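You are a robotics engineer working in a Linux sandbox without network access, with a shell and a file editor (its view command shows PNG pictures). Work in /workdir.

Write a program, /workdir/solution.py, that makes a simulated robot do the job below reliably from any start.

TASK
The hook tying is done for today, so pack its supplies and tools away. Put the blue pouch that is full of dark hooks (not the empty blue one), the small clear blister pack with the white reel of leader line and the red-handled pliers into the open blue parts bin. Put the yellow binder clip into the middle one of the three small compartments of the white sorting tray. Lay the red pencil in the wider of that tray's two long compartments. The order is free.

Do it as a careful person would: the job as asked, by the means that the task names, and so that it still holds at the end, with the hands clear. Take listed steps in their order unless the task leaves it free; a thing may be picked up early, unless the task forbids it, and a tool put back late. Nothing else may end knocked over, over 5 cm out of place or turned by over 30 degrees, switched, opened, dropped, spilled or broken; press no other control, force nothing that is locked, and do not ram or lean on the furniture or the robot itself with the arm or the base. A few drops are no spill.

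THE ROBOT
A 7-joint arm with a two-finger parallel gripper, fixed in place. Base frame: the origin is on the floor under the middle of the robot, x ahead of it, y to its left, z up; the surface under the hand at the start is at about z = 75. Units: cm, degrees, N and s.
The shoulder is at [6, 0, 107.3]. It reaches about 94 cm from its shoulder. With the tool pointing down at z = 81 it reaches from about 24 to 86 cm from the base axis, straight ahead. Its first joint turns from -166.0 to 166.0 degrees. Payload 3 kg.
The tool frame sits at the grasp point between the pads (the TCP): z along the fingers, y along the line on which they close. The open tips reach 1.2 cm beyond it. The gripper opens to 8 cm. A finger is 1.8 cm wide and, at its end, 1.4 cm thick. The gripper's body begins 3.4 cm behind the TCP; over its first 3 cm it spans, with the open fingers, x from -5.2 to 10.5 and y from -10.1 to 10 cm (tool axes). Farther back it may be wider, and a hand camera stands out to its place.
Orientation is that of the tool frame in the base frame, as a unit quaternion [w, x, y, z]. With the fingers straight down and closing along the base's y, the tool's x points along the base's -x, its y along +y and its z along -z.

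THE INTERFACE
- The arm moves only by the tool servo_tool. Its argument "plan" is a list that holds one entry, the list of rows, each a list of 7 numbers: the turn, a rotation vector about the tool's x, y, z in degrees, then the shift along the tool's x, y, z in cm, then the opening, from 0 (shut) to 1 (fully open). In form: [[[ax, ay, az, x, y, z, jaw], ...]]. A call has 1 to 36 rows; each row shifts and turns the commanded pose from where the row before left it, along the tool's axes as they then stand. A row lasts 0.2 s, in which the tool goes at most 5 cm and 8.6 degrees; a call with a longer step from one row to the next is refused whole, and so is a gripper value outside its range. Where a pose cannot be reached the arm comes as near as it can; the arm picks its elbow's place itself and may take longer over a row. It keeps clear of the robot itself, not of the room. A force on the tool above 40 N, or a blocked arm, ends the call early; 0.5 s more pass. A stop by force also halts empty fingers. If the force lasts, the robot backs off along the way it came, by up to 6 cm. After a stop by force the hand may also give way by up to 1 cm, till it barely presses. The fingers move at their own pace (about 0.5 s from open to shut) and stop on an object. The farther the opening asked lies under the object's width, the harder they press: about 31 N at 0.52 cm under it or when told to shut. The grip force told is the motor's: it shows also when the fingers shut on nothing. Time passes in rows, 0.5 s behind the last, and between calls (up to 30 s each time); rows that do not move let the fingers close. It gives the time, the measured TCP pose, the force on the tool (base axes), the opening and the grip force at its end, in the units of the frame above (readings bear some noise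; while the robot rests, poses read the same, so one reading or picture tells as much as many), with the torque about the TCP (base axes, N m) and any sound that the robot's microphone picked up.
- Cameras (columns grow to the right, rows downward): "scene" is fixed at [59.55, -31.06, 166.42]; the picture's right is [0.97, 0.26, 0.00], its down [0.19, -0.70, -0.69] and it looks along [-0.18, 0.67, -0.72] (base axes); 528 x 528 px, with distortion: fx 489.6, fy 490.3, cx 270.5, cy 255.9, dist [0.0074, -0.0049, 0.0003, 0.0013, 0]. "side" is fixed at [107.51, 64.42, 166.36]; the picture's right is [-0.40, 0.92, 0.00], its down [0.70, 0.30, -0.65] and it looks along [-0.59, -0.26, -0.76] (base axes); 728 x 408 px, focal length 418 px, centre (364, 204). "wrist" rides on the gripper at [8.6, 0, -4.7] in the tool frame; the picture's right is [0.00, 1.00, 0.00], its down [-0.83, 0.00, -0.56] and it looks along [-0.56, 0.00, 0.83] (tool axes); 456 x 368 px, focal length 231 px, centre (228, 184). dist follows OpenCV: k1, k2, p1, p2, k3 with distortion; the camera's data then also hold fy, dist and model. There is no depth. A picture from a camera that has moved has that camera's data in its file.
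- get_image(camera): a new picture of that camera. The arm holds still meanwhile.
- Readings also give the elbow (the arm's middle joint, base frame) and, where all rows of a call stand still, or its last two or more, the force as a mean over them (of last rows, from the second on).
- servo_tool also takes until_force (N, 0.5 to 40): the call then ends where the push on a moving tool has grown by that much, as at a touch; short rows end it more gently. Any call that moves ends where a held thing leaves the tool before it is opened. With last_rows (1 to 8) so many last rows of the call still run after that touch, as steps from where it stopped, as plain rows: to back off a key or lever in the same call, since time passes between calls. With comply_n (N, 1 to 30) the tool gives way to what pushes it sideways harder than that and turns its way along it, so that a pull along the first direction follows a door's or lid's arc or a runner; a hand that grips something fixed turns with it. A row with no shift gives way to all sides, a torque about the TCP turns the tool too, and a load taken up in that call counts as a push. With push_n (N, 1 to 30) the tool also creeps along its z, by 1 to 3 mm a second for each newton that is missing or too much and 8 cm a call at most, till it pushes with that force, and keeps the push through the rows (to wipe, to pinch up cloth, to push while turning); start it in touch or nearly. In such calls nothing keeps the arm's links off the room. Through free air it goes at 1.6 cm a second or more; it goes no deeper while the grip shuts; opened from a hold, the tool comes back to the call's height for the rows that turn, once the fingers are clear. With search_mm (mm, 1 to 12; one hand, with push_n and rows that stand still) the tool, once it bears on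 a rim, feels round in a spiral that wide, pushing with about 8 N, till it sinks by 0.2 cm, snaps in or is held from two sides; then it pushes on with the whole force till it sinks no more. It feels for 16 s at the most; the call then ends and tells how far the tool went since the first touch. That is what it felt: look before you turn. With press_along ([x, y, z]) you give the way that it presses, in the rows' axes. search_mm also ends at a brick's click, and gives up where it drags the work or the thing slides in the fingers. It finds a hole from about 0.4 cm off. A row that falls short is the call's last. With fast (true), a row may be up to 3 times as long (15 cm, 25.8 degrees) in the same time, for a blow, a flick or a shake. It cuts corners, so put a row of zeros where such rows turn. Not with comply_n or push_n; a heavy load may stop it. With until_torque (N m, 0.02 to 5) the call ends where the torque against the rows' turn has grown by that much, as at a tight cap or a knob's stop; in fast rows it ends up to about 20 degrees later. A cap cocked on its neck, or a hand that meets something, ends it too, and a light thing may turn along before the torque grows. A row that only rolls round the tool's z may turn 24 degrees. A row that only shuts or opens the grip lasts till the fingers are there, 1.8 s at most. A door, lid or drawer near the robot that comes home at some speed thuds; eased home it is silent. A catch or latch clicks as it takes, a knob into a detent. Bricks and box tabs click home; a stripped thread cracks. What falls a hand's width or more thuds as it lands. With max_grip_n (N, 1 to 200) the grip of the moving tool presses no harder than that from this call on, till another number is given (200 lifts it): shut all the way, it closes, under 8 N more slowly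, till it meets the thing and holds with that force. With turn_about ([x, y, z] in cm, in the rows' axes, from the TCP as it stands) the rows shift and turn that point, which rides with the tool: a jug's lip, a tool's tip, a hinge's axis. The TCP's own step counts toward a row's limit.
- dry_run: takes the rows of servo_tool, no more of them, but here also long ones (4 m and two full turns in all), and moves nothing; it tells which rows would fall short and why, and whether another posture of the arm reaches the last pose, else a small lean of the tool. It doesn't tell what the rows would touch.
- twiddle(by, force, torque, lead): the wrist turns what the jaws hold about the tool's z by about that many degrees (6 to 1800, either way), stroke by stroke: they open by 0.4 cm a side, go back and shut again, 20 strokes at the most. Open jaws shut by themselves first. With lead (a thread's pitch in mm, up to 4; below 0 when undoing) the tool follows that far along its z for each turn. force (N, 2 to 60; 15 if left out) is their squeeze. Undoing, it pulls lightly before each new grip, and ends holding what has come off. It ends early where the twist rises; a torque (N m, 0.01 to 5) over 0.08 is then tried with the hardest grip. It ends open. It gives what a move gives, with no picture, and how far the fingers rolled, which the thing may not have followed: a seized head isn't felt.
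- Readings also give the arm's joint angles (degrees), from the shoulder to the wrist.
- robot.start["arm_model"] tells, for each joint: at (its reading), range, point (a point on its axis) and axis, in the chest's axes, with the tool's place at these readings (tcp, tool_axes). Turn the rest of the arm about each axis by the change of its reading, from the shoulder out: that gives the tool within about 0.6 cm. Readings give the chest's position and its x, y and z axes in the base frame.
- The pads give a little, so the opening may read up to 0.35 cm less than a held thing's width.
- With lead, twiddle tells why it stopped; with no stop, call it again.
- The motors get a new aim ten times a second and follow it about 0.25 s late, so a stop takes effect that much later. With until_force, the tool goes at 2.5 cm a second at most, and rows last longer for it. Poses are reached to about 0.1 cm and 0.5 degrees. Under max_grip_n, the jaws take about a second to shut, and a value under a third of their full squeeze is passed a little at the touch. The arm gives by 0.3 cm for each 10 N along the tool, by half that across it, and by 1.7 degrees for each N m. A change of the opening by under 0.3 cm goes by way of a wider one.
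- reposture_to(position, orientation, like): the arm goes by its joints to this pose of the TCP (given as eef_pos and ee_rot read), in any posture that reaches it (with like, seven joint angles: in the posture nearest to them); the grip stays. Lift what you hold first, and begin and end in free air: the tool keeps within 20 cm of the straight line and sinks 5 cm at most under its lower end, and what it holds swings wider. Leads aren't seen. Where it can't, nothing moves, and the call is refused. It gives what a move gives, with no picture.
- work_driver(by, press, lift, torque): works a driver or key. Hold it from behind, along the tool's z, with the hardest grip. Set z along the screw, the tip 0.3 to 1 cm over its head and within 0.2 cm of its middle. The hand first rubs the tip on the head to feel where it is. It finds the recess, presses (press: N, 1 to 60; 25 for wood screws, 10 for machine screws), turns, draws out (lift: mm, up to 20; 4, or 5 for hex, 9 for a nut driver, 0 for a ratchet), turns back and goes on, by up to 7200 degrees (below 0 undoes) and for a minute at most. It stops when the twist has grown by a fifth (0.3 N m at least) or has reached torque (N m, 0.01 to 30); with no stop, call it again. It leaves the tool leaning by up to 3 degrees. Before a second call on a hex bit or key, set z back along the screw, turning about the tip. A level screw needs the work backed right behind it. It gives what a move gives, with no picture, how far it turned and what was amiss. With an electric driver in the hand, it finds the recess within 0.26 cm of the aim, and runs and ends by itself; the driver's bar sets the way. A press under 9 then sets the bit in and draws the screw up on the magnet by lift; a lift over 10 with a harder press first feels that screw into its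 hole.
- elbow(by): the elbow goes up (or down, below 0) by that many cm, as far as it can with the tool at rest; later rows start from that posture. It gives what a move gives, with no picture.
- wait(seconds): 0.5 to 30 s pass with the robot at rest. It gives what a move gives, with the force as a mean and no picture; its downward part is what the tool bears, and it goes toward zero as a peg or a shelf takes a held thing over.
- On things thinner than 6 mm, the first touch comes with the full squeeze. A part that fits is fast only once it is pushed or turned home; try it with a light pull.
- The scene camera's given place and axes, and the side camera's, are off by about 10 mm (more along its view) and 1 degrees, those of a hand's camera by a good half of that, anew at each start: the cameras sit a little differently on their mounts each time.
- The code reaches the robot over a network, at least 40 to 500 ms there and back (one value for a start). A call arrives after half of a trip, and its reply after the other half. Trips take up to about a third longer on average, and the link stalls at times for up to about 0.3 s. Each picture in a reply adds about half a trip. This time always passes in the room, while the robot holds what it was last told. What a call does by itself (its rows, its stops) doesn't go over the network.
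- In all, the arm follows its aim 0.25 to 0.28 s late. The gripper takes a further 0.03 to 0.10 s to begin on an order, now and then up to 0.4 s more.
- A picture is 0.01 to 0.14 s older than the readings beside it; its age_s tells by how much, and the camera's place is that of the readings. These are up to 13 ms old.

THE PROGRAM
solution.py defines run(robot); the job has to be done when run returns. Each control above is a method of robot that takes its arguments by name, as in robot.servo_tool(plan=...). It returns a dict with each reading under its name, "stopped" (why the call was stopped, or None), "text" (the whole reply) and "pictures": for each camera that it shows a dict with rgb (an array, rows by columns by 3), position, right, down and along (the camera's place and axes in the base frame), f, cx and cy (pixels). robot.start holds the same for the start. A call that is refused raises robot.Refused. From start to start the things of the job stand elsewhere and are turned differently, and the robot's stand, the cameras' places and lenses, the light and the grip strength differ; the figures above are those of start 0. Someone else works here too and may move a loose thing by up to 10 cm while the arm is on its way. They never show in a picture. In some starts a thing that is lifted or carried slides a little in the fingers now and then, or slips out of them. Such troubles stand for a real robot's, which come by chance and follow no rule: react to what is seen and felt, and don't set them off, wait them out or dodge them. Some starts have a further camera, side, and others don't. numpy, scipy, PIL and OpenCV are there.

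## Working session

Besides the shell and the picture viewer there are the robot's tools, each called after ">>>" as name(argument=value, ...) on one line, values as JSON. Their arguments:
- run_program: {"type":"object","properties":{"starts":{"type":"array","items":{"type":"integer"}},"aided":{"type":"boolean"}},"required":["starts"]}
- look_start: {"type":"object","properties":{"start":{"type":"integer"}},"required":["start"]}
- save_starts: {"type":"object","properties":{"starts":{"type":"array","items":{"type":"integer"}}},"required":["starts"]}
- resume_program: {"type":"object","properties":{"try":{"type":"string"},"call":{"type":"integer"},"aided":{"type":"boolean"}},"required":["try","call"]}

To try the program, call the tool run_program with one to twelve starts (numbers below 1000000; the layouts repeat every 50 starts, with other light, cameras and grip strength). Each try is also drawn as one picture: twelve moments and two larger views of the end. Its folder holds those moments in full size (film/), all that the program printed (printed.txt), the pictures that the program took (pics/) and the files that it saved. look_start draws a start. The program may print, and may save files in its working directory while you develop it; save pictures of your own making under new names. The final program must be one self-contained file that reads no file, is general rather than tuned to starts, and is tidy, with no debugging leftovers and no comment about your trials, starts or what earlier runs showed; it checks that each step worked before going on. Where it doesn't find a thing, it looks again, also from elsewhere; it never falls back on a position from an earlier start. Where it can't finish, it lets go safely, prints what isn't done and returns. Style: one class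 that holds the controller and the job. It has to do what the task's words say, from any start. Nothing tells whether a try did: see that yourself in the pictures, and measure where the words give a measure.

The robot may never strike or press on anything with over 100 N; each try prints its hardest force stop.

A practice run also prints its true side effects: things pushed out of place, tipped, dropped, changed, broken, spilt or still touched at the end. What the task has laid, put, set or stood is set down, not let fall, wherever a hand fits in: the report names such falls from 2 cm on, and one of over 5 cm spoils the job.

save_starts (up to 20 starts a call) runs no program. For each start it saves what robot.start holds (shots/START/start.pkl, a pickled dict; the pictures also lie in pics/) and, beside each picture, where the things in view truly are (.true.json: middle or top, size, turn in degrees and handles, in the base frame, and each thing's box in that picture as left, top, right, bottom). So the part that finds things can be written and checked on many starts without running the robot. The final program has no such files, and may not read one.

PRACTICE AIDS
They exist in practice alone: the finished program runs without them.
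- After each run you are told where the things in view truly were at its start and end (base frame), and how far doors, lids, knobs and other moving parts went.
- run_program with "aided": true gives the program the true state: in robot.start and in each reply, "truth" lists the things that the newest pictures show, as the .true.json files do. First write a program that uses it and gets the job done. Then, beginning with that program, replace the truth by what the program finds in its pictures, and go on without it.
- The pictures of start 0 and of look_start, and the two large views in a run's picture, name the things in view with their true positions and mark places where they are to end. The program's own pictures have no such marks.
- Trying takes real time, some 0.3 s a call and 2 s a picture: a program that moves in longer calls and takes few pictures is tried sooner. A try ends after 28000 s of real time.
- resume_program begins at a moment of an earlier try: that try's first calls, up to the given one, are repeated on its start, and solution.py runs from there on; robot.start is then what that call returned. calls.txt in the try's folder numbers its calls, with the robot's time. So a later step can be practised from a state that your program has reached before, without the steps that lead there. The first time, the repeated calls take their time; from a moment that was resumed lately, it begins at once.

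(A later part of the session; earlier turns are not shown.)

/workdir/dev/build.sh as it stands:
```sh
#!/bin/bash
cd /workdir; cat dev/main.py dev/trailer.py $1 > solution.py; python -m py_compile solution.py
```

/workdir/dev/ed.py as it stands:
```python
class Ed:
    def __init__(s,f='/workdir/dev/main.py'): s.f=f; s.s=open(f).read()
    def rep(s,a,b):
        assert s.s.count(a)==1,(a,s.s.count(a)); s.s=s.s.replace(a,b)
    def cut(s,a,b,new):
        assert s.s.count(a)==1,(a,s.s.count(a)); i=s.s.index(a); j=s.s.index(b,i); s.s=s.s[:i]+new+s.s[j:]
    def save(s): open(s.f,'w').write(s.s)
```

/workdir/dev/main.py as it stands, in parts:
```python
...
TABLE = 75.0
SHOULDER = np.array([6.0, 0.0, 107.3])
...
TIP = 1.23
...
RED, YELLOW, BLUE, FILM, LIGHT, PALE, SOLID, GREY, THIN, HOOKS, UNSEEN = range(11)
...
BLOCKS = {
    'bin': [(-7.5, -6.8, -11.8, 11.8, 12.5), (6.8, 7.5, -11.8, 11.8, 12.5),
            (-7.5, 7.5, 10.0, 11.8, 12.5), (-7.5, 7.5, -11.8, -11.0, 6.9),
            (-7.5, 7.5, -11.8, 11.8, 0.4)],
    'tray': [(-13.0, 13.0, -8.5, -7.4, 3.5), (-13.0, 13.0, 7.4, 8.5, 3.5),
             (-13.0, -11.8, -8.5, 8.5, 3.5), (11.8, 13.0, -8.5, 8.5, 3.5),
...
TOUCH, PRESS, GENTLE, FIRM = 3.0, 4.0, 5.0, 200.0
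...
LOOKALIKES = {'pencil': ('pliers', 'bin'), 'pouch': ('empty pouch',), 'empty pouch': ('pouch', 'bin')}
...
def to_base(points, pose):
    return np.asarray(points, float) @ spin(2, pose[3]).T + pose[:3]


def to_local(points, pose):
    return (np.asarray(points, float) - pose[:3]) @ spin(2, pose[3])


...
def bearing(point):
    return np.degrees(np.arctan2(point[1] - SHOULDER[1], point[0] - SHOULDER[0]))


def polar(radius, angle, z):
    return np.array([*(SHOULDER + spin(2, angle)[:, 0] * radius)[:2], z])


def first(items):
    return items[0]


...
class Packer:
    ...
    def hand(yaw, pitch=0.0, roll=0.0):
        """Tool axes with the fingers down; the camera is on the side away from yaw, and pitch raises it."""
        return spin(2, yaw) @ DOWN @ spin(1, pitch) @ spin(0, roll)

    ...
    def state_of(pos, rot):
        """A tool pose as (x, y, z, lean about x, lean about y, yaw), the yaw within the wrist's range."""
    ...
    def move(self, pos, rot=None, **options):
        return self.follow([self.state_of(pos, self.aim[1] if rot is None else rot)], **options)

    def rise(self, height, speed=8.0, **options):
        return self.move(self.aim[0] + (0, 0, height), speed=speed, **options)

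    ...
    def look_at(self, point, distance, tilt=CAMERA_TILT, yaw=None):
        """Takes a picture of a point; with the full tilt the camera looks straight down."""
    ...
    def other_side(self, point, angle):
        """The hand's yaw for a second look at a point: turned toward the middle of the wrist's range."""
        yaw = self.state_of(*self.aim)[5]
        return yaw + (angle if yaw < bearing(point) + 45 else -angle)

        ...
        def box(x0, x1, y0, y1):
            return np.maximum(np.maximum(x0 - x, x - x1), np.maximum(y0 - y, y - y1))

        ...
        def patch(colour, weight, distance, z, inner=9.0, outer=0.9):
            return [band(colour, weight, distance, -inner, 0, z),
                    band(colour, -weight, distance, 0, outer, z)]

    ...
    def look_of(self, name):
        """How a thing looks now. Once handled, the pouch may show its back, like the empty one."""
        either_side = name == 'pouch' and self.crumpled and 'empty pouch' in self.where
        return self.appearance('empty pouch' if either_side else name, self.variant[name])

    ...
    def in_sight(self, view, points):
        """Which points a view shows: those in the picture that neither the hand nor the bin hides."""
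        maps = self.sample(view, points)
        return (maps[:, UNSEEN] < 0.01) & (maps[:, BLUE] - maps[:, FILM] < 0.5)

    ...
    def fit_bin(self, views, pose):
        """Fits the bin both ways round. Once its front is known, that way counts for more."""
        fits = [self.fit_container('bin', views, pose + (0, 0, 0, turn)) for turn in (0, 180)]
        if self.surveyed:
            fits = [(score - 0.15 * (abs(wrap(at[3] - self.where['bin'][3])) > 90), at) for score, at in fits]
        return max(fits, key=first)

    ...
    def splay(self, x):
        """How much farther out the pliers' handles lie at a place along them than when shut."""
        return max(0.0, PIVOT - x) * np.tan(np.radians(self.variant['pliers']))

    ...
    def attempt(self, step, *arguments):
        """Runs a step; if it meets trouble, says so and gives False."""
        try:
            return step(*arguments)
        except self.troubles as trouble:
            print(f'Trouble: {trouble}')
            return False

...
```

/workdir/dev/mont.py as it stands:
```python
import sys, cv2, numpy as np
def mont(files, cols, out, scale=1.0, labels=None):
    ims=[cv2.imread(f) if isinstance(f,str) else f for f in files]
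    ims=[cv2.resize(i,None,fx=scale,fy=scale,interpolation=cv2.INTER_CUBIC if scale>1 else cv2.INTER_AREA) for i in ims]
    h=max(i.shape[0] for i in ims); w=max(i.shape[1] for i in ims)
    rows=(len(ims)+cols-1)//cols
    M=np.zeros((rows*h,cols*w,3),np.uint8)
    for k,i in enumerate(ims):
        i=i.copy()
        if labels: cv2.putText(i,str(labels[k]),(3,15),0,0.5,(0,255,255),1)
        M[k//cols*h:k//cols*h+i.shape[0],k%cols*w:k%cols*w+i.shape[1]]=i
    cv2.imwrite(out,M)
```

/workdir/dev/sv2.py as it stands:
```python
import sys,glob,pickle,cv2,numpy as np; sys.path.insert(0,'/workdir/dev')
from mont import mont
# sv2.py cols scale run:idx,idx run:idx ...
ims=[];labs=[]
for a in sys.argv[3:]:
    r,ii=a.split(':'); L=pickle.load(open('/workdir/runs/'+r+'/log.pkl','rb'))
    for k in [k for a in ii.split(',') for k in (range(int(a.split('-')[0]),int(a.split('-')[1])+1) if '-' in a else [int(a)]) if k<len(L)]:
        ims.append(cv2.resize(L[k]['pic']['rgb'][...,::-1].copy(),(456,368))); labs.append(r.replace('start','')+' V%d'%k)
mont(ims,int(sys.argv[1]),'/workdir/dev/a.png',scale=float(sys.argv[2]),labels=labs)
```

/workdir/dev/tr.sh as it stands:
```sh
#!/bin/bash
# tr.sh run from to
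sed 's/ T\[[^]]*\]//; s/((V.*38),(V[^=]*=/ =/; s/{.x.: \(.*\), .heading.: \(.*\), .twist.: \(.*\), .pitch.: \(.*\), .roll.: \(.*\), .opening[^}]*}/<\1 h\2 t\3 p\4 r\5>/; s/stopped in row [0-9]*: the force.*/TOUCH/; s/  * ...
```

>>> run_program(starts=[20,70,24,74,80,67], aided=true)

```text
start 20: the program ran to its end; ended at 197 s after 66 calls; force stops 0; side effects: none; picture: runs/030_start20/film.png
truly, at the start (base frame, cm): hook pouch middle [54.0, 63.8, 76.0]; leader line pack middle [27.9, 57.9, 76.0], turned -46.0 degrees; binder clip middle [23.9, 40.6, 75.4], turned 0.0 degrees; rig tray top [3.8, 78.8, 75.4], turned 132.0 degrees; pliers middle [42.5, 37.8, 75.8], turned -127.0 degrees; pencil middle [82.6, 37.4, 75.4], turned 127.0 degrees; rig tray top [-0.6, 74.8, 75.4], turned 132.0 degrees; clip jaw middle [22.9, 40.6, 75.9], turned to -0.0 degrees (shut 0.0, open 24.0)
truly, at the end (base frame, cm): hook pouch middle [54.0, 63.8, 76.0]; leader line pack middle [27.9, 57.9, 76.0], turned -46.0 degrees; binder clip middle [23.9, 40.6, 75.4], turned 0.0 degrees; rig tray top [3.8, 78.8, 75.4], turned 132.0 degrees; pliers middle [42.5, 37.8, 75.8], turned -127.0 degrees; pencil middle [-0.5, 74.4, 75.8], turned 132.0 degrees; rig tray top [-0.6, 74.8, 75.4], turned 132.0 degrees; sorting tray middle [1.0, 76.2, 76.7], turned 132.0 degrees; spool of braid middle [23.3, 94.1, 76.1], turned -53.0 degrees; magnifying glass middle [33.2, 82.7, 75.9], turned 35.0 degrees
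truly, parts that move: clip jaw turns from 0 (shut) to 24 (open) degrees: -0 at the start, -0 to -0 on the way, -0 at the end
True

start 70: the program ran to its end; ended at 190 s after 63 calls; force stops 0; side effects: none; picture: runs/030_start70/film.png
truly, at the start (base frame, cm): hook pouch middle [54.0, 63.8, 76.0]; blue bin top [73.7, 11.3, 75.4], turned -115.0 degrees; leader line pack middle [27.9, 57.9, 76.0], turned -46.0 degrees; binder clip middle [23.9, 40.6, 75.4], turned 0.0 degrees; rig tray top [3.8, 78.7, 75.4], turned 132.0 degrees; pliers middle [42.5, 37.8, 75.8], turned -127.0 degrees; pencil middle [82.7, 37.4, 75.4], turned 126.0 degrees; rig tray top [-0.6, 74.8, 75.4], turned 132.0 degrees; clip jaw middle [22.9, 40.6, 75.9], turned to -0.0 degrees (shut 0.0, open 24.0)
truly, at the end (base frame, cm): hook pouch middle [54.0, 63.8, 76.0]; blue bin top [73.7, 11.3, 75.4], turned -115.0 degrees; leader line pack middle [27.9, 57.9, 76.0], turned -46.0 degrees; binder clip middle [23.9, 40.6, 75.4], turned 0.0 degrees; rig tray top [3.8, 78.7, 75.4], turned 132.0 degrees; pliers middle [42.5, 37.8, 75.8], turned -127.0 degrees; pencil middle [-0.4, 74.8, 75.8], turned 131.0 degrees; rig tray top [-0.6, 74.8, 75.4], turned 132.0 degrees; sorting tray middle [1.0, 76.2, 76.7], turned 132.0 degrees; spool of braid middle [23.3, 94.0, 76.1], turned -53.0 degrees; magnifying glass middle [33.2, 82.7, 75.9], turned 35.0 degrees
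truly, parts that move: clip jaw turns from 0 (shut) to 24 (open) degrees: -0 at the start, -0 to -0 on the way, -0 at the end
True

start 24: the program ran to its end; ended at 204 s after 69 calls; force stops 0; side effects: none; picture: runs/030_start24/film.png
truly, at the start (base frame, cm): hook pouch middle [57.5, 60.3, 76.0]; blue bin top [78.7, 15.6, 75.4], turned -56.0 degrees; leader line pack middle [39.2, 53.6, 76.0], turned -158.0 degrees; binder clip middle [32.3, 40.8, 75.4], turned 157.0 degrees; rig tray top [11.0, 64.7, 75.4], turned -127.0 degrees; pliers middle [48.0, 41.5, 75.8], turned 7.0 degrees; pencil middle [85.6, 33.2, 75.4], turned 131.0 degrees; rig tray top [15.7, 61.1, 75.4], turned -127.0 degrees
truly, at the end (base frame, cm): hook pouch middle [57.5, 60.3, 76.0]; leader line pack middle [39.2, 53.6, 76.0], turned -158.0 degrees; binder clip middle [32.3, 40.8, 75.4], turned 157.0 degrees; rig tray top [11.0, 64.7, 75.4], turned -127.0 degrees; pliers middle [48.0, 41.5, 75.8], turned 7.0 degrees; pencil middle [15.8, 61.1, 75.8], turned -126.0 degrees; rig tray top [15.7, 61.1, 75.4], turned -127.0 degrees; sorting tray middle [14.0, 62.4, 76.7], turned -127.0 degrees; magnifying glass middle [36.8, 79.2, 75.9], turned 35.0 degrees; spool of braid middle [26.9, 90.5, 76.1], turned -53.0 degrees; clip jaw middle [33.3, 40.4, 75.9], turned to -0.0 degrees (shut 0.0, open 24.0); foam board middle [54.7, 61.4, 75.3], turned -54.0 degrees
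truly, parts that move: clip jaw turns from 0 (shut) to 24 (open) degrees: -0 at the start, -0 to -0 on the way, -0 at the end
True

start 74: the program ran to its end; ended at 177 s after 71 calls; force stops 0; side effects: none; picture: runs/030_start74/film.png
truly, at the start (base frame, cm): hook pouch middle [57.5, 60.3, 76.0]; blue bin top [78.7, 15.6, 75.4], turned -56.0 degrees; leader line pack middle [39.2, 53.6, 76.0], turned -158.0 degrees; binder clip middle [32.3, 40.8, 75.4], turned 157.0 degrees; rig tray top [11.0, 64.7, 75.4], turned -127.0 degrees; pliers middle [48.0, 41.5, 75.8], turned 7.0 degrees; pencil middle [85.6, 33.2, 75.4], turned 131.0 degrees; rig tray top [15.7, 61.1, 75.4], turned -127.0 degrees; clip jaw middle [33.3, 40.4, 75.9], turned to -0.0 degrees (shut 0.0, open 24.0)
truly, at the end (base frame, cm): hook pouch middle [57.5, 60.3, 76.0]; blue bin top [78.7, 15.6, 75.4], turned -56.0 degrees; leader line pack middle [39.2, 53.6, 76.0], turned -158.0 degrees; binder clip middle [32.3, 40.8, 75.4], turned 157.0 degrees; rig tray top [11.0, 64.7, 75.4], turned -127.0 degrees; pliers middle [48.0, 41.5, 75.8], turned 7.0 degrees; pencil middle [15.5, 60.8, 75.8], turned 53.0 degrees; rig tray top [15.7, 61.1, 75.4], turned -127.0 degrees; sorting tray middle [14.0, 62.4, 76.7], turned -127.0 degrees; magnifying glass middle [36.8, 79.2, 75.9], turned 35.0 degrees; spool of braid middle [26.9, 90.5, 76.1], turned -53.0 degrees; clip jaw middle [33.3, 40.4, 75.9], turned to -0.0 degrees (shut 0.0, open 24.0); foam board middle [54.7, 61.4, 75.3], turned -54.0 degrees
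truly, parts that move: clip jaw turns from 0 (shut) to 24 (open) degrees: -0 at the start, -0 to -0 on the way, -0 at the end
True

start 80: the program ran to its end; ended at 118 s after 53 calls; force stops 0; side effects: none; picture: runs/030_start80/film.png
truly, at the start (base frame, cm): hook pouch middle [78.3, 6.9, 76.0]; blue bin top [61.0, -32.6, 75.4], turned 42.0 degrees; leader line pack middle [59.8, 3.7, 76.0], turned -30.0 degrees; binder clip middle [41.8, 13.1, 75.4], turned -116.0 degrees; rig tray top [55.2, 44.1, 75.4], turned 98.0 degrees; pliers middle [43.1, -5.2, 75.8], turned 59.0 degrees; pencil middle [76.5, -35.5, 75.4], turned 91.0 degrees; rig tray top [49.3, 43.3, 75.4], turned 98.0 degrees; parts bin middle [61.0, -32.6, 81.2], turned 42.0 degrees
truly, at the end (base frame, cm): hook pouch middle [78.3, 6.9, 76.0]; blue bin top [61.0, -32.6, 75.4], turned 42.0 degrees; leader line pack middle [59.8, 3.7, 76.0], turned -30.0 degrees; binder clip middle [41.8, 13.1, 75.4], turned -116.0 degrees; rig tray top [55.2, 44.1, 75.4], turned 98.0 degrees; pliers middle [43.1, -5.2, 75.8], turned 59.0 degrees; pencil middle [49.4, 43.0, 75.8], turned 99.0 degrees; rig tray top [49.3, 43.3, 75.4], turned 98.0 degrees; sorting tray middle [51.4, 43.6, 76.7], turned 98.0 degrees; spool of braid middle [78.0, 50.0, 76.1], turned -98.0 degrees; magnifying glass middle [77.0, 35.0, 75.9], turned -10.0 degrees; clip jaw middle [42.2, 14.0, 75.9], turned to -0.0 degrees (shut 0.0, open 24.0); long wooden rule middle [86.0, 61.1, 75.1], turned 0.0 degrees
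truly, parts that move: clip jaw turns from 0 (shut) to 24 (open) degrees: -0 at the start, -0 to -0 on the way, -0 at the end
True

start 67: the program ran to its end; ended at 136 s after 54 calls; force stops 0; side effects: none; picture: runs/030_start67/film.png
truly, at the start (base frame, cm): hook pouch middle [54.0, 63.8, 76.0]; blue bin top [54.7, 35.1, 75.4], turned 153.0 degrees; leader line pack middle [25.6, 61.4, 76.0], turned 12.0 degrees; rig tray top [2.8, 75.9, 75.4], turned -153.0 degrees; pliers middle [39.0, 42.8, 75.8], turned -123.0 degrees; pencil middle [71.6, 48.6, 75.4], turned 159.0 degrees; rig tray top [5.5, 70.7, 75.4], turned -153.0 degrees; parts bin middle [54.7, 35.1, 81.2], turned 153.0 degrees
truly, at the end (base frame, cm): hook pouch middle [54.0, 63.8, 76.0]; blue bin top [54.7, 35.1, 75.4], turned 153.0 degrees; leader line pack middle [25.6, 61.4, 76.0], turned 12.0 degrees; binder clip middle [11.6, 54.9, 75.4], turned -126.0 degrees; rig tray top [2.8, 75.9, 75.4], turned -153.0 degrees; pliers middle [39.0, 42.8, 75.8], turned -123.0 degrees; pencil middle [6.0, 71.2, 75.8], turned -153.0 degrees; rig tray top [5.5, 70.7, 75.4], turned -153.0 degrees; sorting tray middle [4.5, 72.5, 76.7], turned -153.0 degrees; clip jaw middle [12.2, 55.7, 75.9], turned to -0.0 degrees (shut 0.0, open 24.0); spool of braid middle [23.3, 94.0, 76.1], turned -53.0 degrees; magnifying glass middle [33.2, 82.7, 75.9], turned 35.0 degrees
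truly, parts that move: clip jaw turns from 0 (shut) to 24 (open) degrees: -0 at the start, -0 to -0 on the way, -0 at the end
True
```

```bash
cd /workdir; for s in 20 24 74; do dev/tr.sh 030_start$s | grep "match(pencil\|choose_push\|^> pick" | sed 's/,\[[^=]*=//' | cut -c1-90; done; grep -h fit_bin runs/029_*/trace.txt | grep "(V[0-9]*,V" | cut -c1-130; grep -h cpu runs/030*/trace.txt | sed 's/.*cpu/cpu/' | xargs
```

```text
 match(pencil,V17 (0.49,[ 82.09 37.77 75. 126.5 ])
 match(pencil,V18 (0.63,[ 82.11 38.34 75. 127.66])
 choose_push(pencil) = ([79.92 43.58 76.66],R,[-3.96 -3.06 0. ])
 match(pencil,V20 (0.93,[ 78.96 35.04 75. 133.46])
> pick(pencil,<6 h0 t0 p10 r0>)
 match(pencil,V24 (0.79,[ -0.95 74.82 75.4 132.36])
 match(pencil,V17 (0.53,[ 85.01 33.57 75. 131.69])
 choose_push(pencil) = ([82.46 38.7 76.66],R,[-3.73 -3.33 0. ])
 match(pencil,V19 (0.97,[ 81.76 30.43 75. 140.74])
> pick(pencil,<6 h180 t0 p0 r0>)
 match(pencil,V23 (0.81,[15.48 60.59 75.4 53.99])
 match(pencil,V18 (0.47,[ 85.14 33.57 75. 131.34])
 match(pencil,V19 (0.92,[ 85.29 33.57 75. 131.65])
 choose_push(pencil) = ([82.74 38.71 76.66],R,[-2.24 -1.99 0. ])
 match(pencil,V21 (0.98,[ 83.36 31.84 75. 136.13])
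> pick(pencil,<6 h0 t15 p20 r0>)
 match(pencil,V25 (0.82,[15.86 61.02 75.4 52.68])
  fit_bin((V15,V16),[ 54.61  35.06  74.95 152.78]) = (0.98,[ 54.6   35.07  75.   152.84])
  fit_bin((V15,V16),[ 73.63  11.19  75.22 245.38]) = (1.00,[ 73.62  11.22  75.22 245.42])
  fit_bin((V15,V16),[ 78.71  15.61  75.   304.26]) = (1.00,[ 78.73  15.59  75.   304.24])
  fit_bin((V15,V16),[ 61.   -32.57  75.    42.12]) = (0.92,[ 61.   -32.57  75.    42.17])
  fit_bin((V15,V16),[67.6  27.76 74.94 56.78]) = (0.95,[67.63 27.72 74.86 56.73])
  fit_bin((V15,V16),[ 60.86 -32.63  75.    41.95]) = (0.99,[ 60.87 -32.63  75.    41.92])
cpu 55 cpu 43 cpu 30 cpu 55 cpu 45 cpu 30
```

```bash
cd /workdir; cat > dev/e22.py <<'E'
import sys; sys.path.insert(0,'/workdir/dev')
from ed import Ed
e=Ed()
e.rep("        return patch(RED, 1.1, box(-6.7, 6.7, -0.35, 0.35), 0.4, outer=1.0)","""        shaft = box(-6.7, 6.7, -0.35, 0.35)
        return [*patch(RED, 1.1, shaft, 0.4, outer=1.0), *patch(SOLID, 0.2, shaft, 0.4, outer=1.0)]""")
e.rep("""                options.append((abs(self.state_of(pos, rot)[5] - now) / 12 + abs(pitch - tilt) + cramp, pos, rot))
""","""                turn = abs(self.state_of(pos, rot)[5] - now)
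                options.append((turn / 12 + abs(pitch - tilt) + cramp, pos, rot))
""")
e.rep("""            nearer = polar(np.clip(np.hypot(*(point[:3] - SHOULDER)[:2]) - 4, 35, 90), bearing(point), point[2])
""","""            nearer = polar(np.clip(span_to(point) - 4, 35, 90), bearing(point), point[2])
""")
e.rep("28 < np.hypot(*(pose[:3] - SHOULDER)[:2]) < 105","28 < span_to(pose) < 105")
e.rep("np.hypot(*(after[:3] - SHOULDER)[:2]) - 75","span_to(after) - 75")
e.rep("def polar(","def span_to(point):\n    return np.hypot(point[0] - SHOULDER[0], point[1] - SHOULDER[1])\n\n\ndef polar(")
e.rep("""            groups = [(c, w, p[self.in_sight(view, to_base(p, pose))], len(p)) for c, w, p in self.look_of(name)]
""","""            groups = [(c, w, p[self.in_sight(view, to_base(p, pose))], len(p))
                      for c, w, p in self.look_of(name)]
""")
e.rep("""        others = [(self.where[other], other) for other in LOOKALIKES.get(name, ()) if other in self.where]
        return any((np.abs(to_local(pose[:3], at)[:2]) < np.abs(BLOCKS[other])[:, :4].max(0)[1::2] + 0.5).all()
                   for at, other in others)
""","""        for other in LOOKALIKES.get(name, ()):
            size = np.abs(BLOCKS[other]).max(0)[[1, 3]] + 0.5
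            if other in self.where and (np.abs(to_local(pose[:3], self.where[other])[:2]) < size).all():
                return True
        return False
""")
e.rep("""        score, home = self.fit_bin([self.close_view, self.look_at(home, 40, 8, self.other_side(home, 70))], home)
""","""        views = [self.close_view, self.look_at(home, 40, 8, self.other_side(home, 70))]
        score, home = self.fit_bin(views, home)
""")
e.rep("""            spot = np.array([x, y, 0.3 * BLOCKS[name][0][4] - 0.1]) - inward * self.splay(x) * (name == 'pliers')
""","""            spot = np.array([x, y, 0.3 * height(name) - 0.1]) - inward * self.splay(x) * (name == 'pliers')
""")
e.rep("""            starts = [(to_base(spot + (0, 0, 0.9 * abs(rot[2, 0])), pose) - TIP * rot[:, 2], rot) for rot in hands]
""","""            starts = [(to_base(spot + (0, 0, 0.9 * abs(rot[2, 0])), pose) - TIP * rot[:, 2], rot)
                      for rot in hands]
""")
e.rep("""        self.attempt(self.travel, polar(50, bearing(self.pos), TABLE + 35), self.hand(self.state_of(*self.aim)[5]))
""","""        yaw = self.state_of(*self.aim)[5]
        self.attempt(self.travel, polar(50, bearing(self.pos), TABLE + 35), self.hand(yaw))
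""")
e.s=e.s.replace("BLOCKS[name][0][4]","height_of(name)").replace("BLOCKS[container][0][4]","height_of(container)").replace("* height(name)","* height_of(name)")
e.rep("def first(items)","def height_of(name):\n    return BLOCKS[name][0][4]\n\n\ndef first(items)")
e.rep("""        touched = self.move(pos + (0, 0, 0.9), until_force=TOUCH) or self.move(pos, speed=1.0, until_force=TOUCH)
""","""        touched = (self.move(pos + (0, 0, 0.9), until_force=TOUCH)
                   or self.move(pos, speed=1.0, until_force=TOUCH))
""")
e.save()
E
python dev/e22.py; awk 'length>112{print FILENAME": "FNR": "length}' dev/main.py; python -m pyflakes dev/main.py 2>&1 | head; dev/build.sh
```

```text
dev/main.py: 988: 113
python3.13: No module named pyflakes
```

>>> run_program(starts=[51,52,54,55,56,57,59,60], aided=true)

```text
start 51: the program ran to its end; ended at 347 s after 162 calls; force stops 1, the hardest at 40 N; side effects: none; picture: runs/031_start51/film.png
truly, at the start (base frame, cm): hook pouch middle [61.1, 56.7, 76.0]; blue bin top [80.1, 11.7, 75.4], turned 2.0 degrees; leader line pack middle [40.2, 29.1, 76.0], turned -142.0 degrees; binder clip middle [15.9, 49.8, 75.4], turned -85.0 degrees; rig tray top [21.8, 57.7, 75.4], turned -40.0 degrees; pliers middle [56.9, 19.9, 75.8], turned -102.0 degrees; pencil middle [66.5, 32.7, 75.4], turned 135.0 degrees; rig tray top [25.6, 62.2, 75.4], turned -40.0 degrees; clip jaw middle [15.9, 50.8, 75.9], turned to -0.0 degrees (shut 0.0, open 24.0); sorting tray middle [24.3, 60.6, 76.7], turned -40.0 degrees
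truly, at the end (base frame, cm): hook pouch middle [80.5, 10.1, 79.5]; blue bin top [80.1, 11.7, 75.4], turned 2.0 degrees; leader line pack middle [80.2, 9.2, 77.9], turned 94.0 degrees; binder clip middle [21.7, 57.9, 75.8], turned -131.0 degrees; rig tray top [21.6, 57.9, 75.4], turned -40.0 degrees; pliers middle [79.4, 11.2, 76.2], turned -87.0 degrees; pencil middle [25.5, 62.3, 75.8], turned -41.0 degrees; rig tray top [25.4, 62.4, 75.4], turned -40.0 degrees; clip jaw middle [22.3, 58.6, 76.3], turned to -0.0 degrees (shut 0.0, open 24.0); sorting tray middle [24.0, 60.8, 76.7], turned -40.0 degrees
truly, parts that move: clip jaw turns from 0 (shut) to 24 (open) degrees: -0 at the start, -0 to -0 on the way, -0 at the end
Trouble: stopped in row 10: the held thing left the tool; the commanded pose is now the measured one
Trouble: stopped in row 8: the held thing left the tool; the commanded pose is now the measured one
Everything is put away.

start 52: the program ran to its end; ended at 311 s after 129 calls; force stops 0; side effects: none; picture: runs/031_start52/film.png
truly, at the start (base frame, cm): hook pouch middle [54.0, 56.7, 76.0]; blue bin top [59.0, 5.4, 75.4], turned 40.0 degrees; leader line pack middle [19.5, 39.0, 76.0], turned 7.0 degrees; binder clip middle [34.8, 29.7, 75.4], turned 23.0 degrees; rig tray top [9.9, 56.4, 75.4], turned 7.0 degrees; pliers middle [47.4, 36.2, 75.8], turned 173.0 degrees; pencil middle [73.2, 20.0, 75.4], turned -110.0 degrees; rig tray top [9.1, 62.3, 75.4], turned 7.0 degrees; sorting tray middle [9.4, 60.2, 76.7], turned 7.0 degrees
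truly, at the end (base frame, cm): hook pouch middle [63.6, -0.4, 78.6]; blue bin top [59.0, 5.4, 75.4], turned 40.0 degrees; leader line pack middle [60.9, 3.6, 77.8], turned -50.0 degrees; binder clip middle [9.8, 56.6, 75.8], turned 94.0 degrees; rig tray top [9.9, 56.4, 75.4], turned 8.0 degrees; pliers middle [60.1, 5.6, 76.2], turned 130.0 degrees; pencil middle [8.8, 62.5, 75.8], turned 7.0 degrees; rig tray top [9.1, 62.3, 75.4], turned 8.0 degrees; clip jaw middle [9.9, 55.6, 76.3], turned to -0.0 degrees (shut 0.0, open 24.0); sorting tray middle [9.4, 60.2, 76.7], turned 8.0 degrees
truly, parts that move: clip jaw turns from 0 (shut) to 24 (open) degrees: -0 at the start, -0 to -0 on the way, -0 at the end
Everything is put away.

start 54: the program ran to its end; ended at 358 s after 150 calls; force stops 0; side effects: none; picture: runs/031_start54/film.png
truly, at the start (base frame, cm): hook pouch middle [57.5, 53.2, 76.0]; blue bin top [84.1, 9.0, 75.4], turned 9.0 degrees; leader line pack middle [42.4, 42.7, 76.0], turned -82.0 degrees; binder clip middle [34.0, 26.1, 75.4], turned 135.0 degrees; rig tray top [17.6, 60.5, 75.4], turned 127.0 degrees; pliers middle [54.1, 15.9, 75.8], turned -19.0 degrees; pencil middle [62.4, 37.4, 75.5], turned 57.0 degrees; rig tray top [12.9, 56.9, 75.4], turned 127.0 degrees; clip jaw middle [34.7, 25.4, 75.9], turned to -0.0 degrees (shut 0.0, open 24.0)
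truly, at the end (base frame, cm): hook pouch middle [80.7, 10.2, 79.0]; blue bin top [84.1, 9.0, 75.4], turned 9.0 degrees; leader line pack middle [82.7, 6.3, 78.0], turned 99.0 degrees; binder clip middle [17.2, 61.0, 75.8], turned 128.0 degrees; rig tray top [17.6, 60.5, 75.4], turned 127.0 degrees; pliers middle [85.0, 8.5, 76.2], turned 99.0 degrees; pencil middle [13.1, 56.3, 75.8], turned 127.0 degrees; rig tray top [12.9, 56.9, 75.4], turned 127.0 degrees; sorting tray middle [14.6, 58.2, 76.7], turned 127.0 degrees; clip jaw middle [17.8, 60.2, 76.3], turned to -0.0 degrees (shut 0.0, open 24.0)
truly, parts that move: clip jaw turns from 0 (shut) to 24 (open) degrees: -0 at the start, -0 to -0 on the way, -0 at the end
Trouble: no proper hold on the pencil
Everything is put away.

start 55: the program ran to its end; ended at 380 s after 182 calls; force stops 0; side effects: none; picture: runs/031_start55/film.png
truly, at the start (base frame, cm): hook pouch middle [54.0, 56.7, 76.0]; blue bin top [77.5, 11.2, 75.4], turned 97.0 degrees; leader line pack middle [31.5, 52.6, 76.0], turned -120.0 degrees; binder clip middle [24.3, 47.0, 75.4], turned 3.0 degrees; rig tray top [2.4, 55.9, 75.4], turned -51.0 degrees; pliers middle [35.1, 32.8, 75.8], turned -164.0 degrees; pencil middle [69.7, 49.9, 75.4], turned -146.0 degrees; rig tray top [7.0, 59.7, 75.4], turned -51.0 degrees; sorting tray middle [5.3, 58.3, 76.7], turned -51.0 degrees; clip jaw middle [23.3, 47.0, 75.9], turned to -0.0 degrees (shut 0.0, open 24.0)
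truly, at the end (base frame, cm): hook pouch middle [78.7, 13.9, 78.2]; leader line pack middle [80.5, 9.3, 77.8], turned -173.0 degrees; rig tray top [2.4, 55.9, 75.4], turned -51.0 degrees; pliers middle [77.9, 10.5, 76.2], turned 6.0 degrees; pencil middle [6.9, 59.4, 75.8], turned 130.0 degrees; rig tray top [7.0, 59.7, 75.4], turned -51.0 degrees; clip jaw middle [2.6, 55.4, 76.3], turned to -0.0 degrees (shut 0.0, open 24.0); sorting tray middle [5.3, 58.3, 76.7], turned -51.0 degrees
truly, parts that move: clip jaw turns from 0 (shut) to 24 (open) degrees: -0 at the start, -0 to -0 on the way, -0 at the end
Trouble: no proper hold on the pencil
Trouble: no proper hold on the pencil
Trouble: no proper hold on the pencil
Everything is put away.

start 56: the program ran to its end; ended at 321 s after 135 calls; force stops 0; side effects: none; picture: runs/031_start56/film.png
truly, at the start (base frame, cm): hook pouch middle [50.5, 60.3, 76.0]; blue bin top [60.8, 6.9, 75.4], turned -23.0 degrees; leader line pack middle [29.5, 57.6, 76.0], turned -132.0 degrees; binder clip middle [29.3, 39.5, 75.4], turned -159.0 degrees; rig tray top [7.5, 72.1, 75.4], turned 149.0 degrees; pliers middle [36.8, 28.7, 75.8], turned -1.0 degrees; pencil middle [57.6, 36.2, 75.4], turned -62.0 degrees; rig tray top [4.4, 67.0, 75.4], turned 149.0 degrees
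truly, at the end (base frame, cm): hook pouch middle [60.0, 4.9, 79.7]; blue bin top [60.8, 6.9, 75.4], turned -23.0 degrees; leader line pack middle [58.6, 5.1, 77.8], turned 67.0 degrees; binder clip middle [7.2, 72.1, 75.8], turned 149.0 degrees; rig tray top [7.4, 72.0, 75.4], turned 149.0 degrees; pliers middle [61.3, 6.2, 76.2], turned 68.0 degrees; pencil middle [4.1, 66.8, 75.8], turned 149.0 degrees; rig tray top [4.3, 66.9, 75.4], turned 149.0 degrees; sorting tray middle [5.4, 68.8, 76.7], turned 149.0 degrees; clip jaw middle [8.1, 71.6, 76.3], turned to -0.0 degrees (shut 0.0, open 24.0)
truly, parts that move: clip jaw turns from 0 (shut) to 24 (open) degrees: -0 at the start, -0 to -0 on the way, -0 at the end
Everything is put away.

start 57: the program ran to its end; ended at 287 s after 128 calls; force stops 0; side effects: none; picture: runs/031_start57/film.png
truly, at the start (base frame, cm): hook pouch middle [54.0, 56.7, 76.0]; blue bin top [57.6, 9.8, 75.4], turned -80.0 degrees; leader line pack middle [33.7, 52.0, 76.0], turned -129.0 degrees; binder clip middle [23.4, 34.2, 75.4], turned 71.0 degrees; rig tray top [12.9, 62.9, 75.4], turned 95.0 degrees; pliers middle [33.4, 32.5, 75.8], turned -115.0 degrees; pencil middle [77.4, 33.2, 75.4], turned -47.0 degrees; rig tray top [7.0, 62.4, 75.4], turned 95.0 degrees; clip jaw middle [23.0, 33.3, 75.9], turned to -0.0 degrees (shut 0.0, open 24.0)
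truly, at the end (base frame, cm): hook pouch middle [51.7, 11.3, 77.8]; blue bin top [57.6, 9.8, 75.4], turned -80.0 degrees; leader line pack middle [55.2, 7.5, 77.7], turned -174.0 degrees; binder clip middle [12.8, 62.9, 75.8], turned -174.0 degrees; rig tray top [12.9, 63.0, 75.4], turned 95.0 degrees; pliers middle [56.8, 10.8, 76.2], turned -170.0 degrees; pencil middle [6.8, 62.9, 75.8], turned -85.0 degrees; rig tray top [7.0, 62.4, 75.4], turned 95.0 degrees; sorting tray middle [9.1, 62.6, 76.7], turned 95.0 degrees; clip jaw middle [13.8, 63.0, 76.3], turned to -0.0 degrees (shut 0.0, open 24.0)
truly, parts that move: clip jaw turns from 0 (shut) to 24 (open) degrees: -0 at the start, -0 to -0 on the way, -0 at the end
Everything is put away.

start 59: the program ran to its end; ended at 290 s after 129 calls; force stops 0; side effects: none; picture: runs/031_start59/film.png
truly, at the start (base frame, cm): hook pouch middle [61.1, 56.7, 76.0]; blue bin top [61.8, 11.9, 75.4], turned 33.0 degrees; leader line pack middle [25.5, 45.1, 76.0], turned 155.0 degrees; binder clip middle [50.2, 43.1, 75.4], turned -140.0 degrees; rig tray top [7.7, 57.2, 75.4], turned -47.0 degrees; pliers middle [41.9, 29.0, 75.8], turned 69.0 degrees; pencil middle [65.9, 39.3, 75.4], turned -136.0 degrees; rig tray top [12.0, 61.3, 75.4], turned -47.0 degrees; parts bin middle [61.8, 11.9, 81.2], turned 33.0 degrees
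truly, at the end (base frame, cm): hook pouch middle [62.6, 10.1, 79.8]; leader line pack middle [62.1, 9.2, 77.8], turned -58.0 degrees; binder clip middle [7.7, 57.4, 75.8], turned 134.0 degrees; rig tray top [7.8, 57.4, 75.4], turned -47.0 degrees; pliers middle [62.7, 11.9, 76.2], turned 122.0 degrees; pencil middle [12.3, 61.3, 75.8], turned 132.0 degrees; rig tray top [12.2, 61.4, 75.4], turned -47.0 degrees; clip jaw middle [8.4, 56.7, 76.3], turned to -0.0 degrees (shut 0.0, open 24.0); sorting tray middle [10.6, 60.0, 76.7], turned -47.0 degrees
truly, parts that move: clip jaw turns from 0 (shut) to 24 (open) degrees: -0 at the start, -0 to -0 on the way, -0 at the end
Everything is put away.

start 60: the program ran to its end; ended at 361 s after 178 calls; force stops 0; side effects: none; picture: runs/031_start60/film.png
truly, at the start (base frame, cm): hook pouch middle [50.5, 60.3, 76.0]; blue bin top [68.7, 13.5, 75.4], turned -62.0 degrees; leader line pack middle [24.0, 52.7, 76.0], turned -90.0 degrees; binder clip middle [10.9, 49.6, 75.4], turned 120.0 degrees; rig tray top [7.2, 74.3, 75.4], turned 140.0 degrees; pliers middle [30.6, 42.1, 75.8], turned 46.0 degrees; pencil middle [67.4, 52.5, 75.4], turned -147.0 degrees; rig tray top [3.4, 69.7, 75.4], turned 140.0 degrees; clip jaw middle [11.4, 48.8, 75.9], turned to -0.0 degrees (shut 0.0, open 24.0); sorting tray middle [4.7, 71.3, 76.7], turned 140.0 degrees
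truly, at the end (base frame, cm): hook pouch middle [64.6, 11.7, 79.3]; blue bin top [68.7, 13.5, 75.4], turned -62.0 degrees; leader line pack middle [67.2, 11.2, 77.8], turned -151.0 degrees; binder clip middle [7.3, 74.4, 75.8], turned 141.0 degrees; rig tray top [7.2, 74.4, 75.4], turned 141.0 degrees; pliers middle [68.4, 12.5, 76.2], turned 28.0 degrees; pencil middle [4.1, 69.6, 75.8], turned 140.0 degrees; rig tray top [3.4, 69.8, 75.4], turned 141.0 degrees; sorting tray middle [4.8, 71.4, 76.7], turned 141.0 degrees; clip jaw middle [8.1, 73.8, 76.3], turned to -0.0 degrees (shut 0.0, open 24.0)
truly, parts that move: clip jaw turns from 0 (shut) to 24 (open) degrees: -0 at the start, -0 to -0 on the way, -0 at the end
Trouble: stopped in row 20: the held thing left the tool; the commanded pose is now the measured one
Trouble: the pack did not stay in place
Trouble: stopped in row 15: the held thing left the tool; the commanded pose is now the measured one
Everything is put away.
```

```bash
cd /workdir; for s in 54 55; do dev/tr.sh 031_start$s | sed -n '/> find(pencil/,$p' | awk '/^> pick/{p=1} /^> recover|^> deliver/{p=0} p||/match\(pencil|choose_push/' | grep -v "p\[[^,]*,[^,]*, \(8[0-9]\|79\|77\.[2-9]\)" | sed 's/ q\[.*\]//; s/,\[[^=]*=//' | cut -c1-80; done;  python dev/sv2.py 4 0.7 $(for s in 54 55; do echo 031_start$s:$(dev/tr.sh 031_start$s | grep -o "match(pencil,V[0-9]*" | head -1 | sed 's/.*V//' | awk '{print $1"-"$1+2}'); done)
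```

```text
 match(pencil,V40 (1.12,[62.71 37.93 75. 57.45])
> pick(pencil,<6 h0 t0 p0 r0>)
 #121 t299 p[65.9, 42.95, 76.68] g2.66 F[0.4, 0.5, 0.1] TOUCH
 #122 t300 p[65.9, 42.95, 76.68] g2.66 F[0.1, 1.2, 0.5] 
 #123 t302 p[65.86, 43.0, 76.71] g0.60 F[-0.2, -0.5, 0.1] 
 #124 t304 p[65.86, 43.0, 76.72] g1.59 F[0.1, 0.5, -0.5] 
 #125 t305 p[65.82, 42.97, 77.14] g1.59 F[0.0, -0.2, -0.8] 
 #126 t307 p[65.9, 42.94, 76.69] g1.59 F[0.0, -1.0, 0.2] TOUCH
 #127 t308 p[65.9, 42.95, 76.8] g1.59 F[0.2, 0.4, 0.1] 
 #128 t310 p[65.88, 43.0, 76.96] g0.00 F[-0.8, 0.0, 3.5] 
! pick RuntimeError('no proper hold on the pencil')
 match(pencil,V44 (1.13,[63.75 36.94 75. 59.91])
> pick(pencil,<-6 h0 t0 p0 r0>)
 #140 t336 p[60.64, 31.73, 76.34] g2.58 F[0.4, 1.3, 0.9] 
 #141 t338 p[60.71, 31.68, 76.35] g0.67 F[0.2, -0.1, 0.4] 
 #142 t339 p[60.63, 31.73, 78.32] g0.67 F[0.2, -0.3, 1.6] 
 match(pencil,V48 (0.61,[ 12.75 56.82 75.4 127.12])
 match(pencil,V38 (1.14,[69.37 49.8 75. 34.85])
> pick(pencil,<-6 h180 t0 p0 r0>)
 #119 t268 p[64.11, 46.55, 77.09] g2.55 F[0.3, 0.6, -0.4] 
 #120 t270 p[64.13, 46.53, 76.68] g2.55 F[-0.3, -0.3, 0.4] TOUCH
 #121 t271 p[64.12, 46.54, 76.68] g2.57 F[0.0, 0.0, -0.2] 
 #122 t272 p[64.12, 46.57, 76.95] g0.02 F[-0.4, 0.6, 4.1] 
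! pick RuntimeError('no proper hold on the pencil')
 match(pencil,V42 (1.05,[68.27 51.09 75. 38.27])
> pick(pencil,<-4 h180 t0 p0 r0>)
 #136 t296 p[64.91, 48.82, 76.68] g2.57 F[-0.5, 0.4, 1.5] TOUCH
 #137 t297 p[64.91, 48.83, 76.8] g2.57 F[0.2, 0.1, 0.5] 
 #138 t298 p[64.92, 48.78, 76.93] g0.02 F[0.5, -1.3, 3.6] 
! pick RuntimeError('no proper hold on the pencil')
 match(pencil,V46 (1.11,[67.94 51.67 75. 43.21])
> pick(pencil,<-6 h0 t0 p0 r0>)
 #150 t323 p[63.27, 47.7, 77.11] g2.62 F[0.0, -0.3, -0.2] 
 #151 t325 p[63.24, 47.68, 76.67] g2.62 F[0.3, -1.0, -0.3] TOUCH
 #152 t326 p[63.25, 47.69, 76.67] g2.62 F[-0.3, -0.2, 0.7] 
 #153 t327 p[63.26, 47.67, 76.75] g0.58 F[1.6, -0.2, -0.1] 
 #154 t329 p[63.2, 47.74, 76.75] g1.58 F[0.2, 0.3, 0.0] 
 #156 t332 p[63.23, 47.77, 76.66] g1.58 F[-1.4, -0.1, 1.9] TOUCH
 #157 t333 p[63.31, 47.71, 76.79] g1.58 F[0.7, 0.6, 0.2] 
 #158 t334 p[63.32, 47.72, 76.94] g0.00 F[0.0, -0.2, 3.0] 
! pick RuntimeError('no proper hold on the pencil')
 match(pencil,V50 (1.07,[67.5 52.24 75. 47.22])
> pick(pencil,<6 h180 t0 p28 r0>)
 #171 t359 p[71.27, 56.7, 76.63] g2.60 F[-0.4, -0.2, 1.2] 
 #172 t361 p[71.24, 56.71, 76.53] g2.60 F[0.8, -0.1, 0.4] 
 #173 t362 p[71.25, 56.71, 76.55] g0.56 F[-0.9, -0.2, 0.2] 
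 #174 t364 p[71.24, 56.74, 78.53] g0.56 F[-0.1, -0.2, -1.3] 
 match(pencil,V54 (0.53,[ 6.4 60.11 75.4 130.28])
```

View /workdir/dev/a.png

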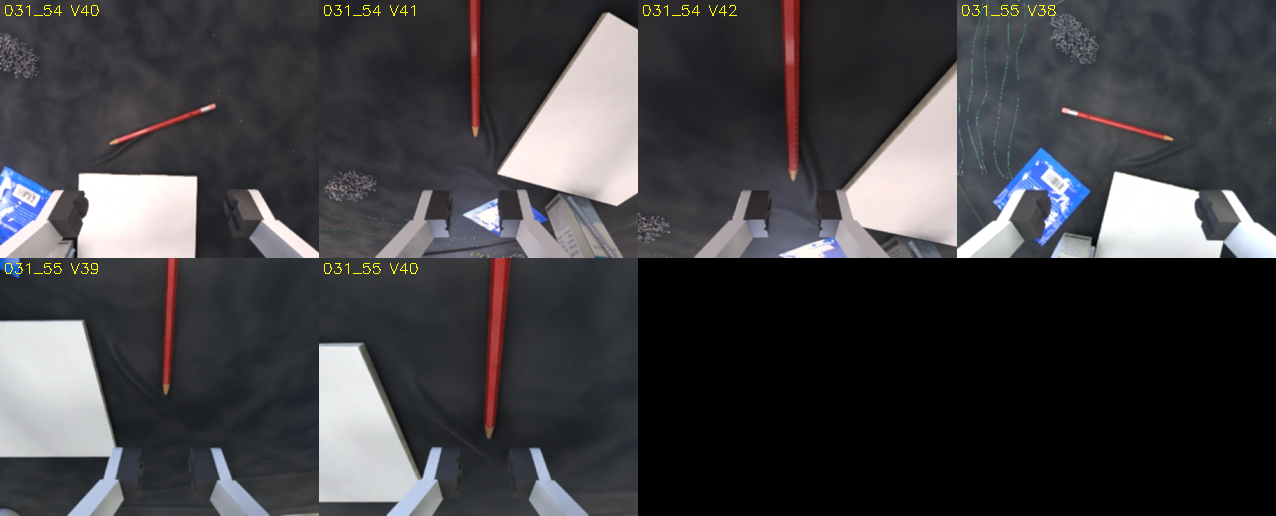

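```bash
cd /workdir; cat > dev/e23.py <<'E'
import sys; sys.path.insert(0,'/workdir/dev')
from ed import Ed
e=Ed()
e.rep("""        if self.pos[2] > pos[2] + (3.5 if name == 'pouch' else 0.8):
            self.tried[name][-1].blocked = True
""","""        short = self.pos[2] - pos[2]
        landed = short > (3.5 if name == 'pouch' else 0.8)
        self.tried[name][-1].blocked = landed or (name == 'pencil' and short > 0.25)
        if landed:
""")
e.rep("""        elif not -0.04 < self.pos[2] - pos[2] < 0.06:
            self.rise(pos[2] - self.pos[2], until_force=TOUCH)""","""        elif not -0.04 < short < 0.06:
            self.rise(-short, until_force=TOUCH)""")
e.rep("""            failed = [old for old in self.tried[name] if old.x == x]
""","""            failed = [old for old in self.tried[name]
                      if abs(old.x - x) <= (2 if old.blocked and name == 'pencil' else 0)]
""")
e.save()
E
python dev/e23.py; awk 'length>112{print FNR": "$0}' dev/main.py; dev/build.sh
```

```text
989:                 cost = (pos[2] + spread[:, 2].mean() + (abs(pitch) + abs(roll)) / (40 if name == 'pencil' else 8)
```

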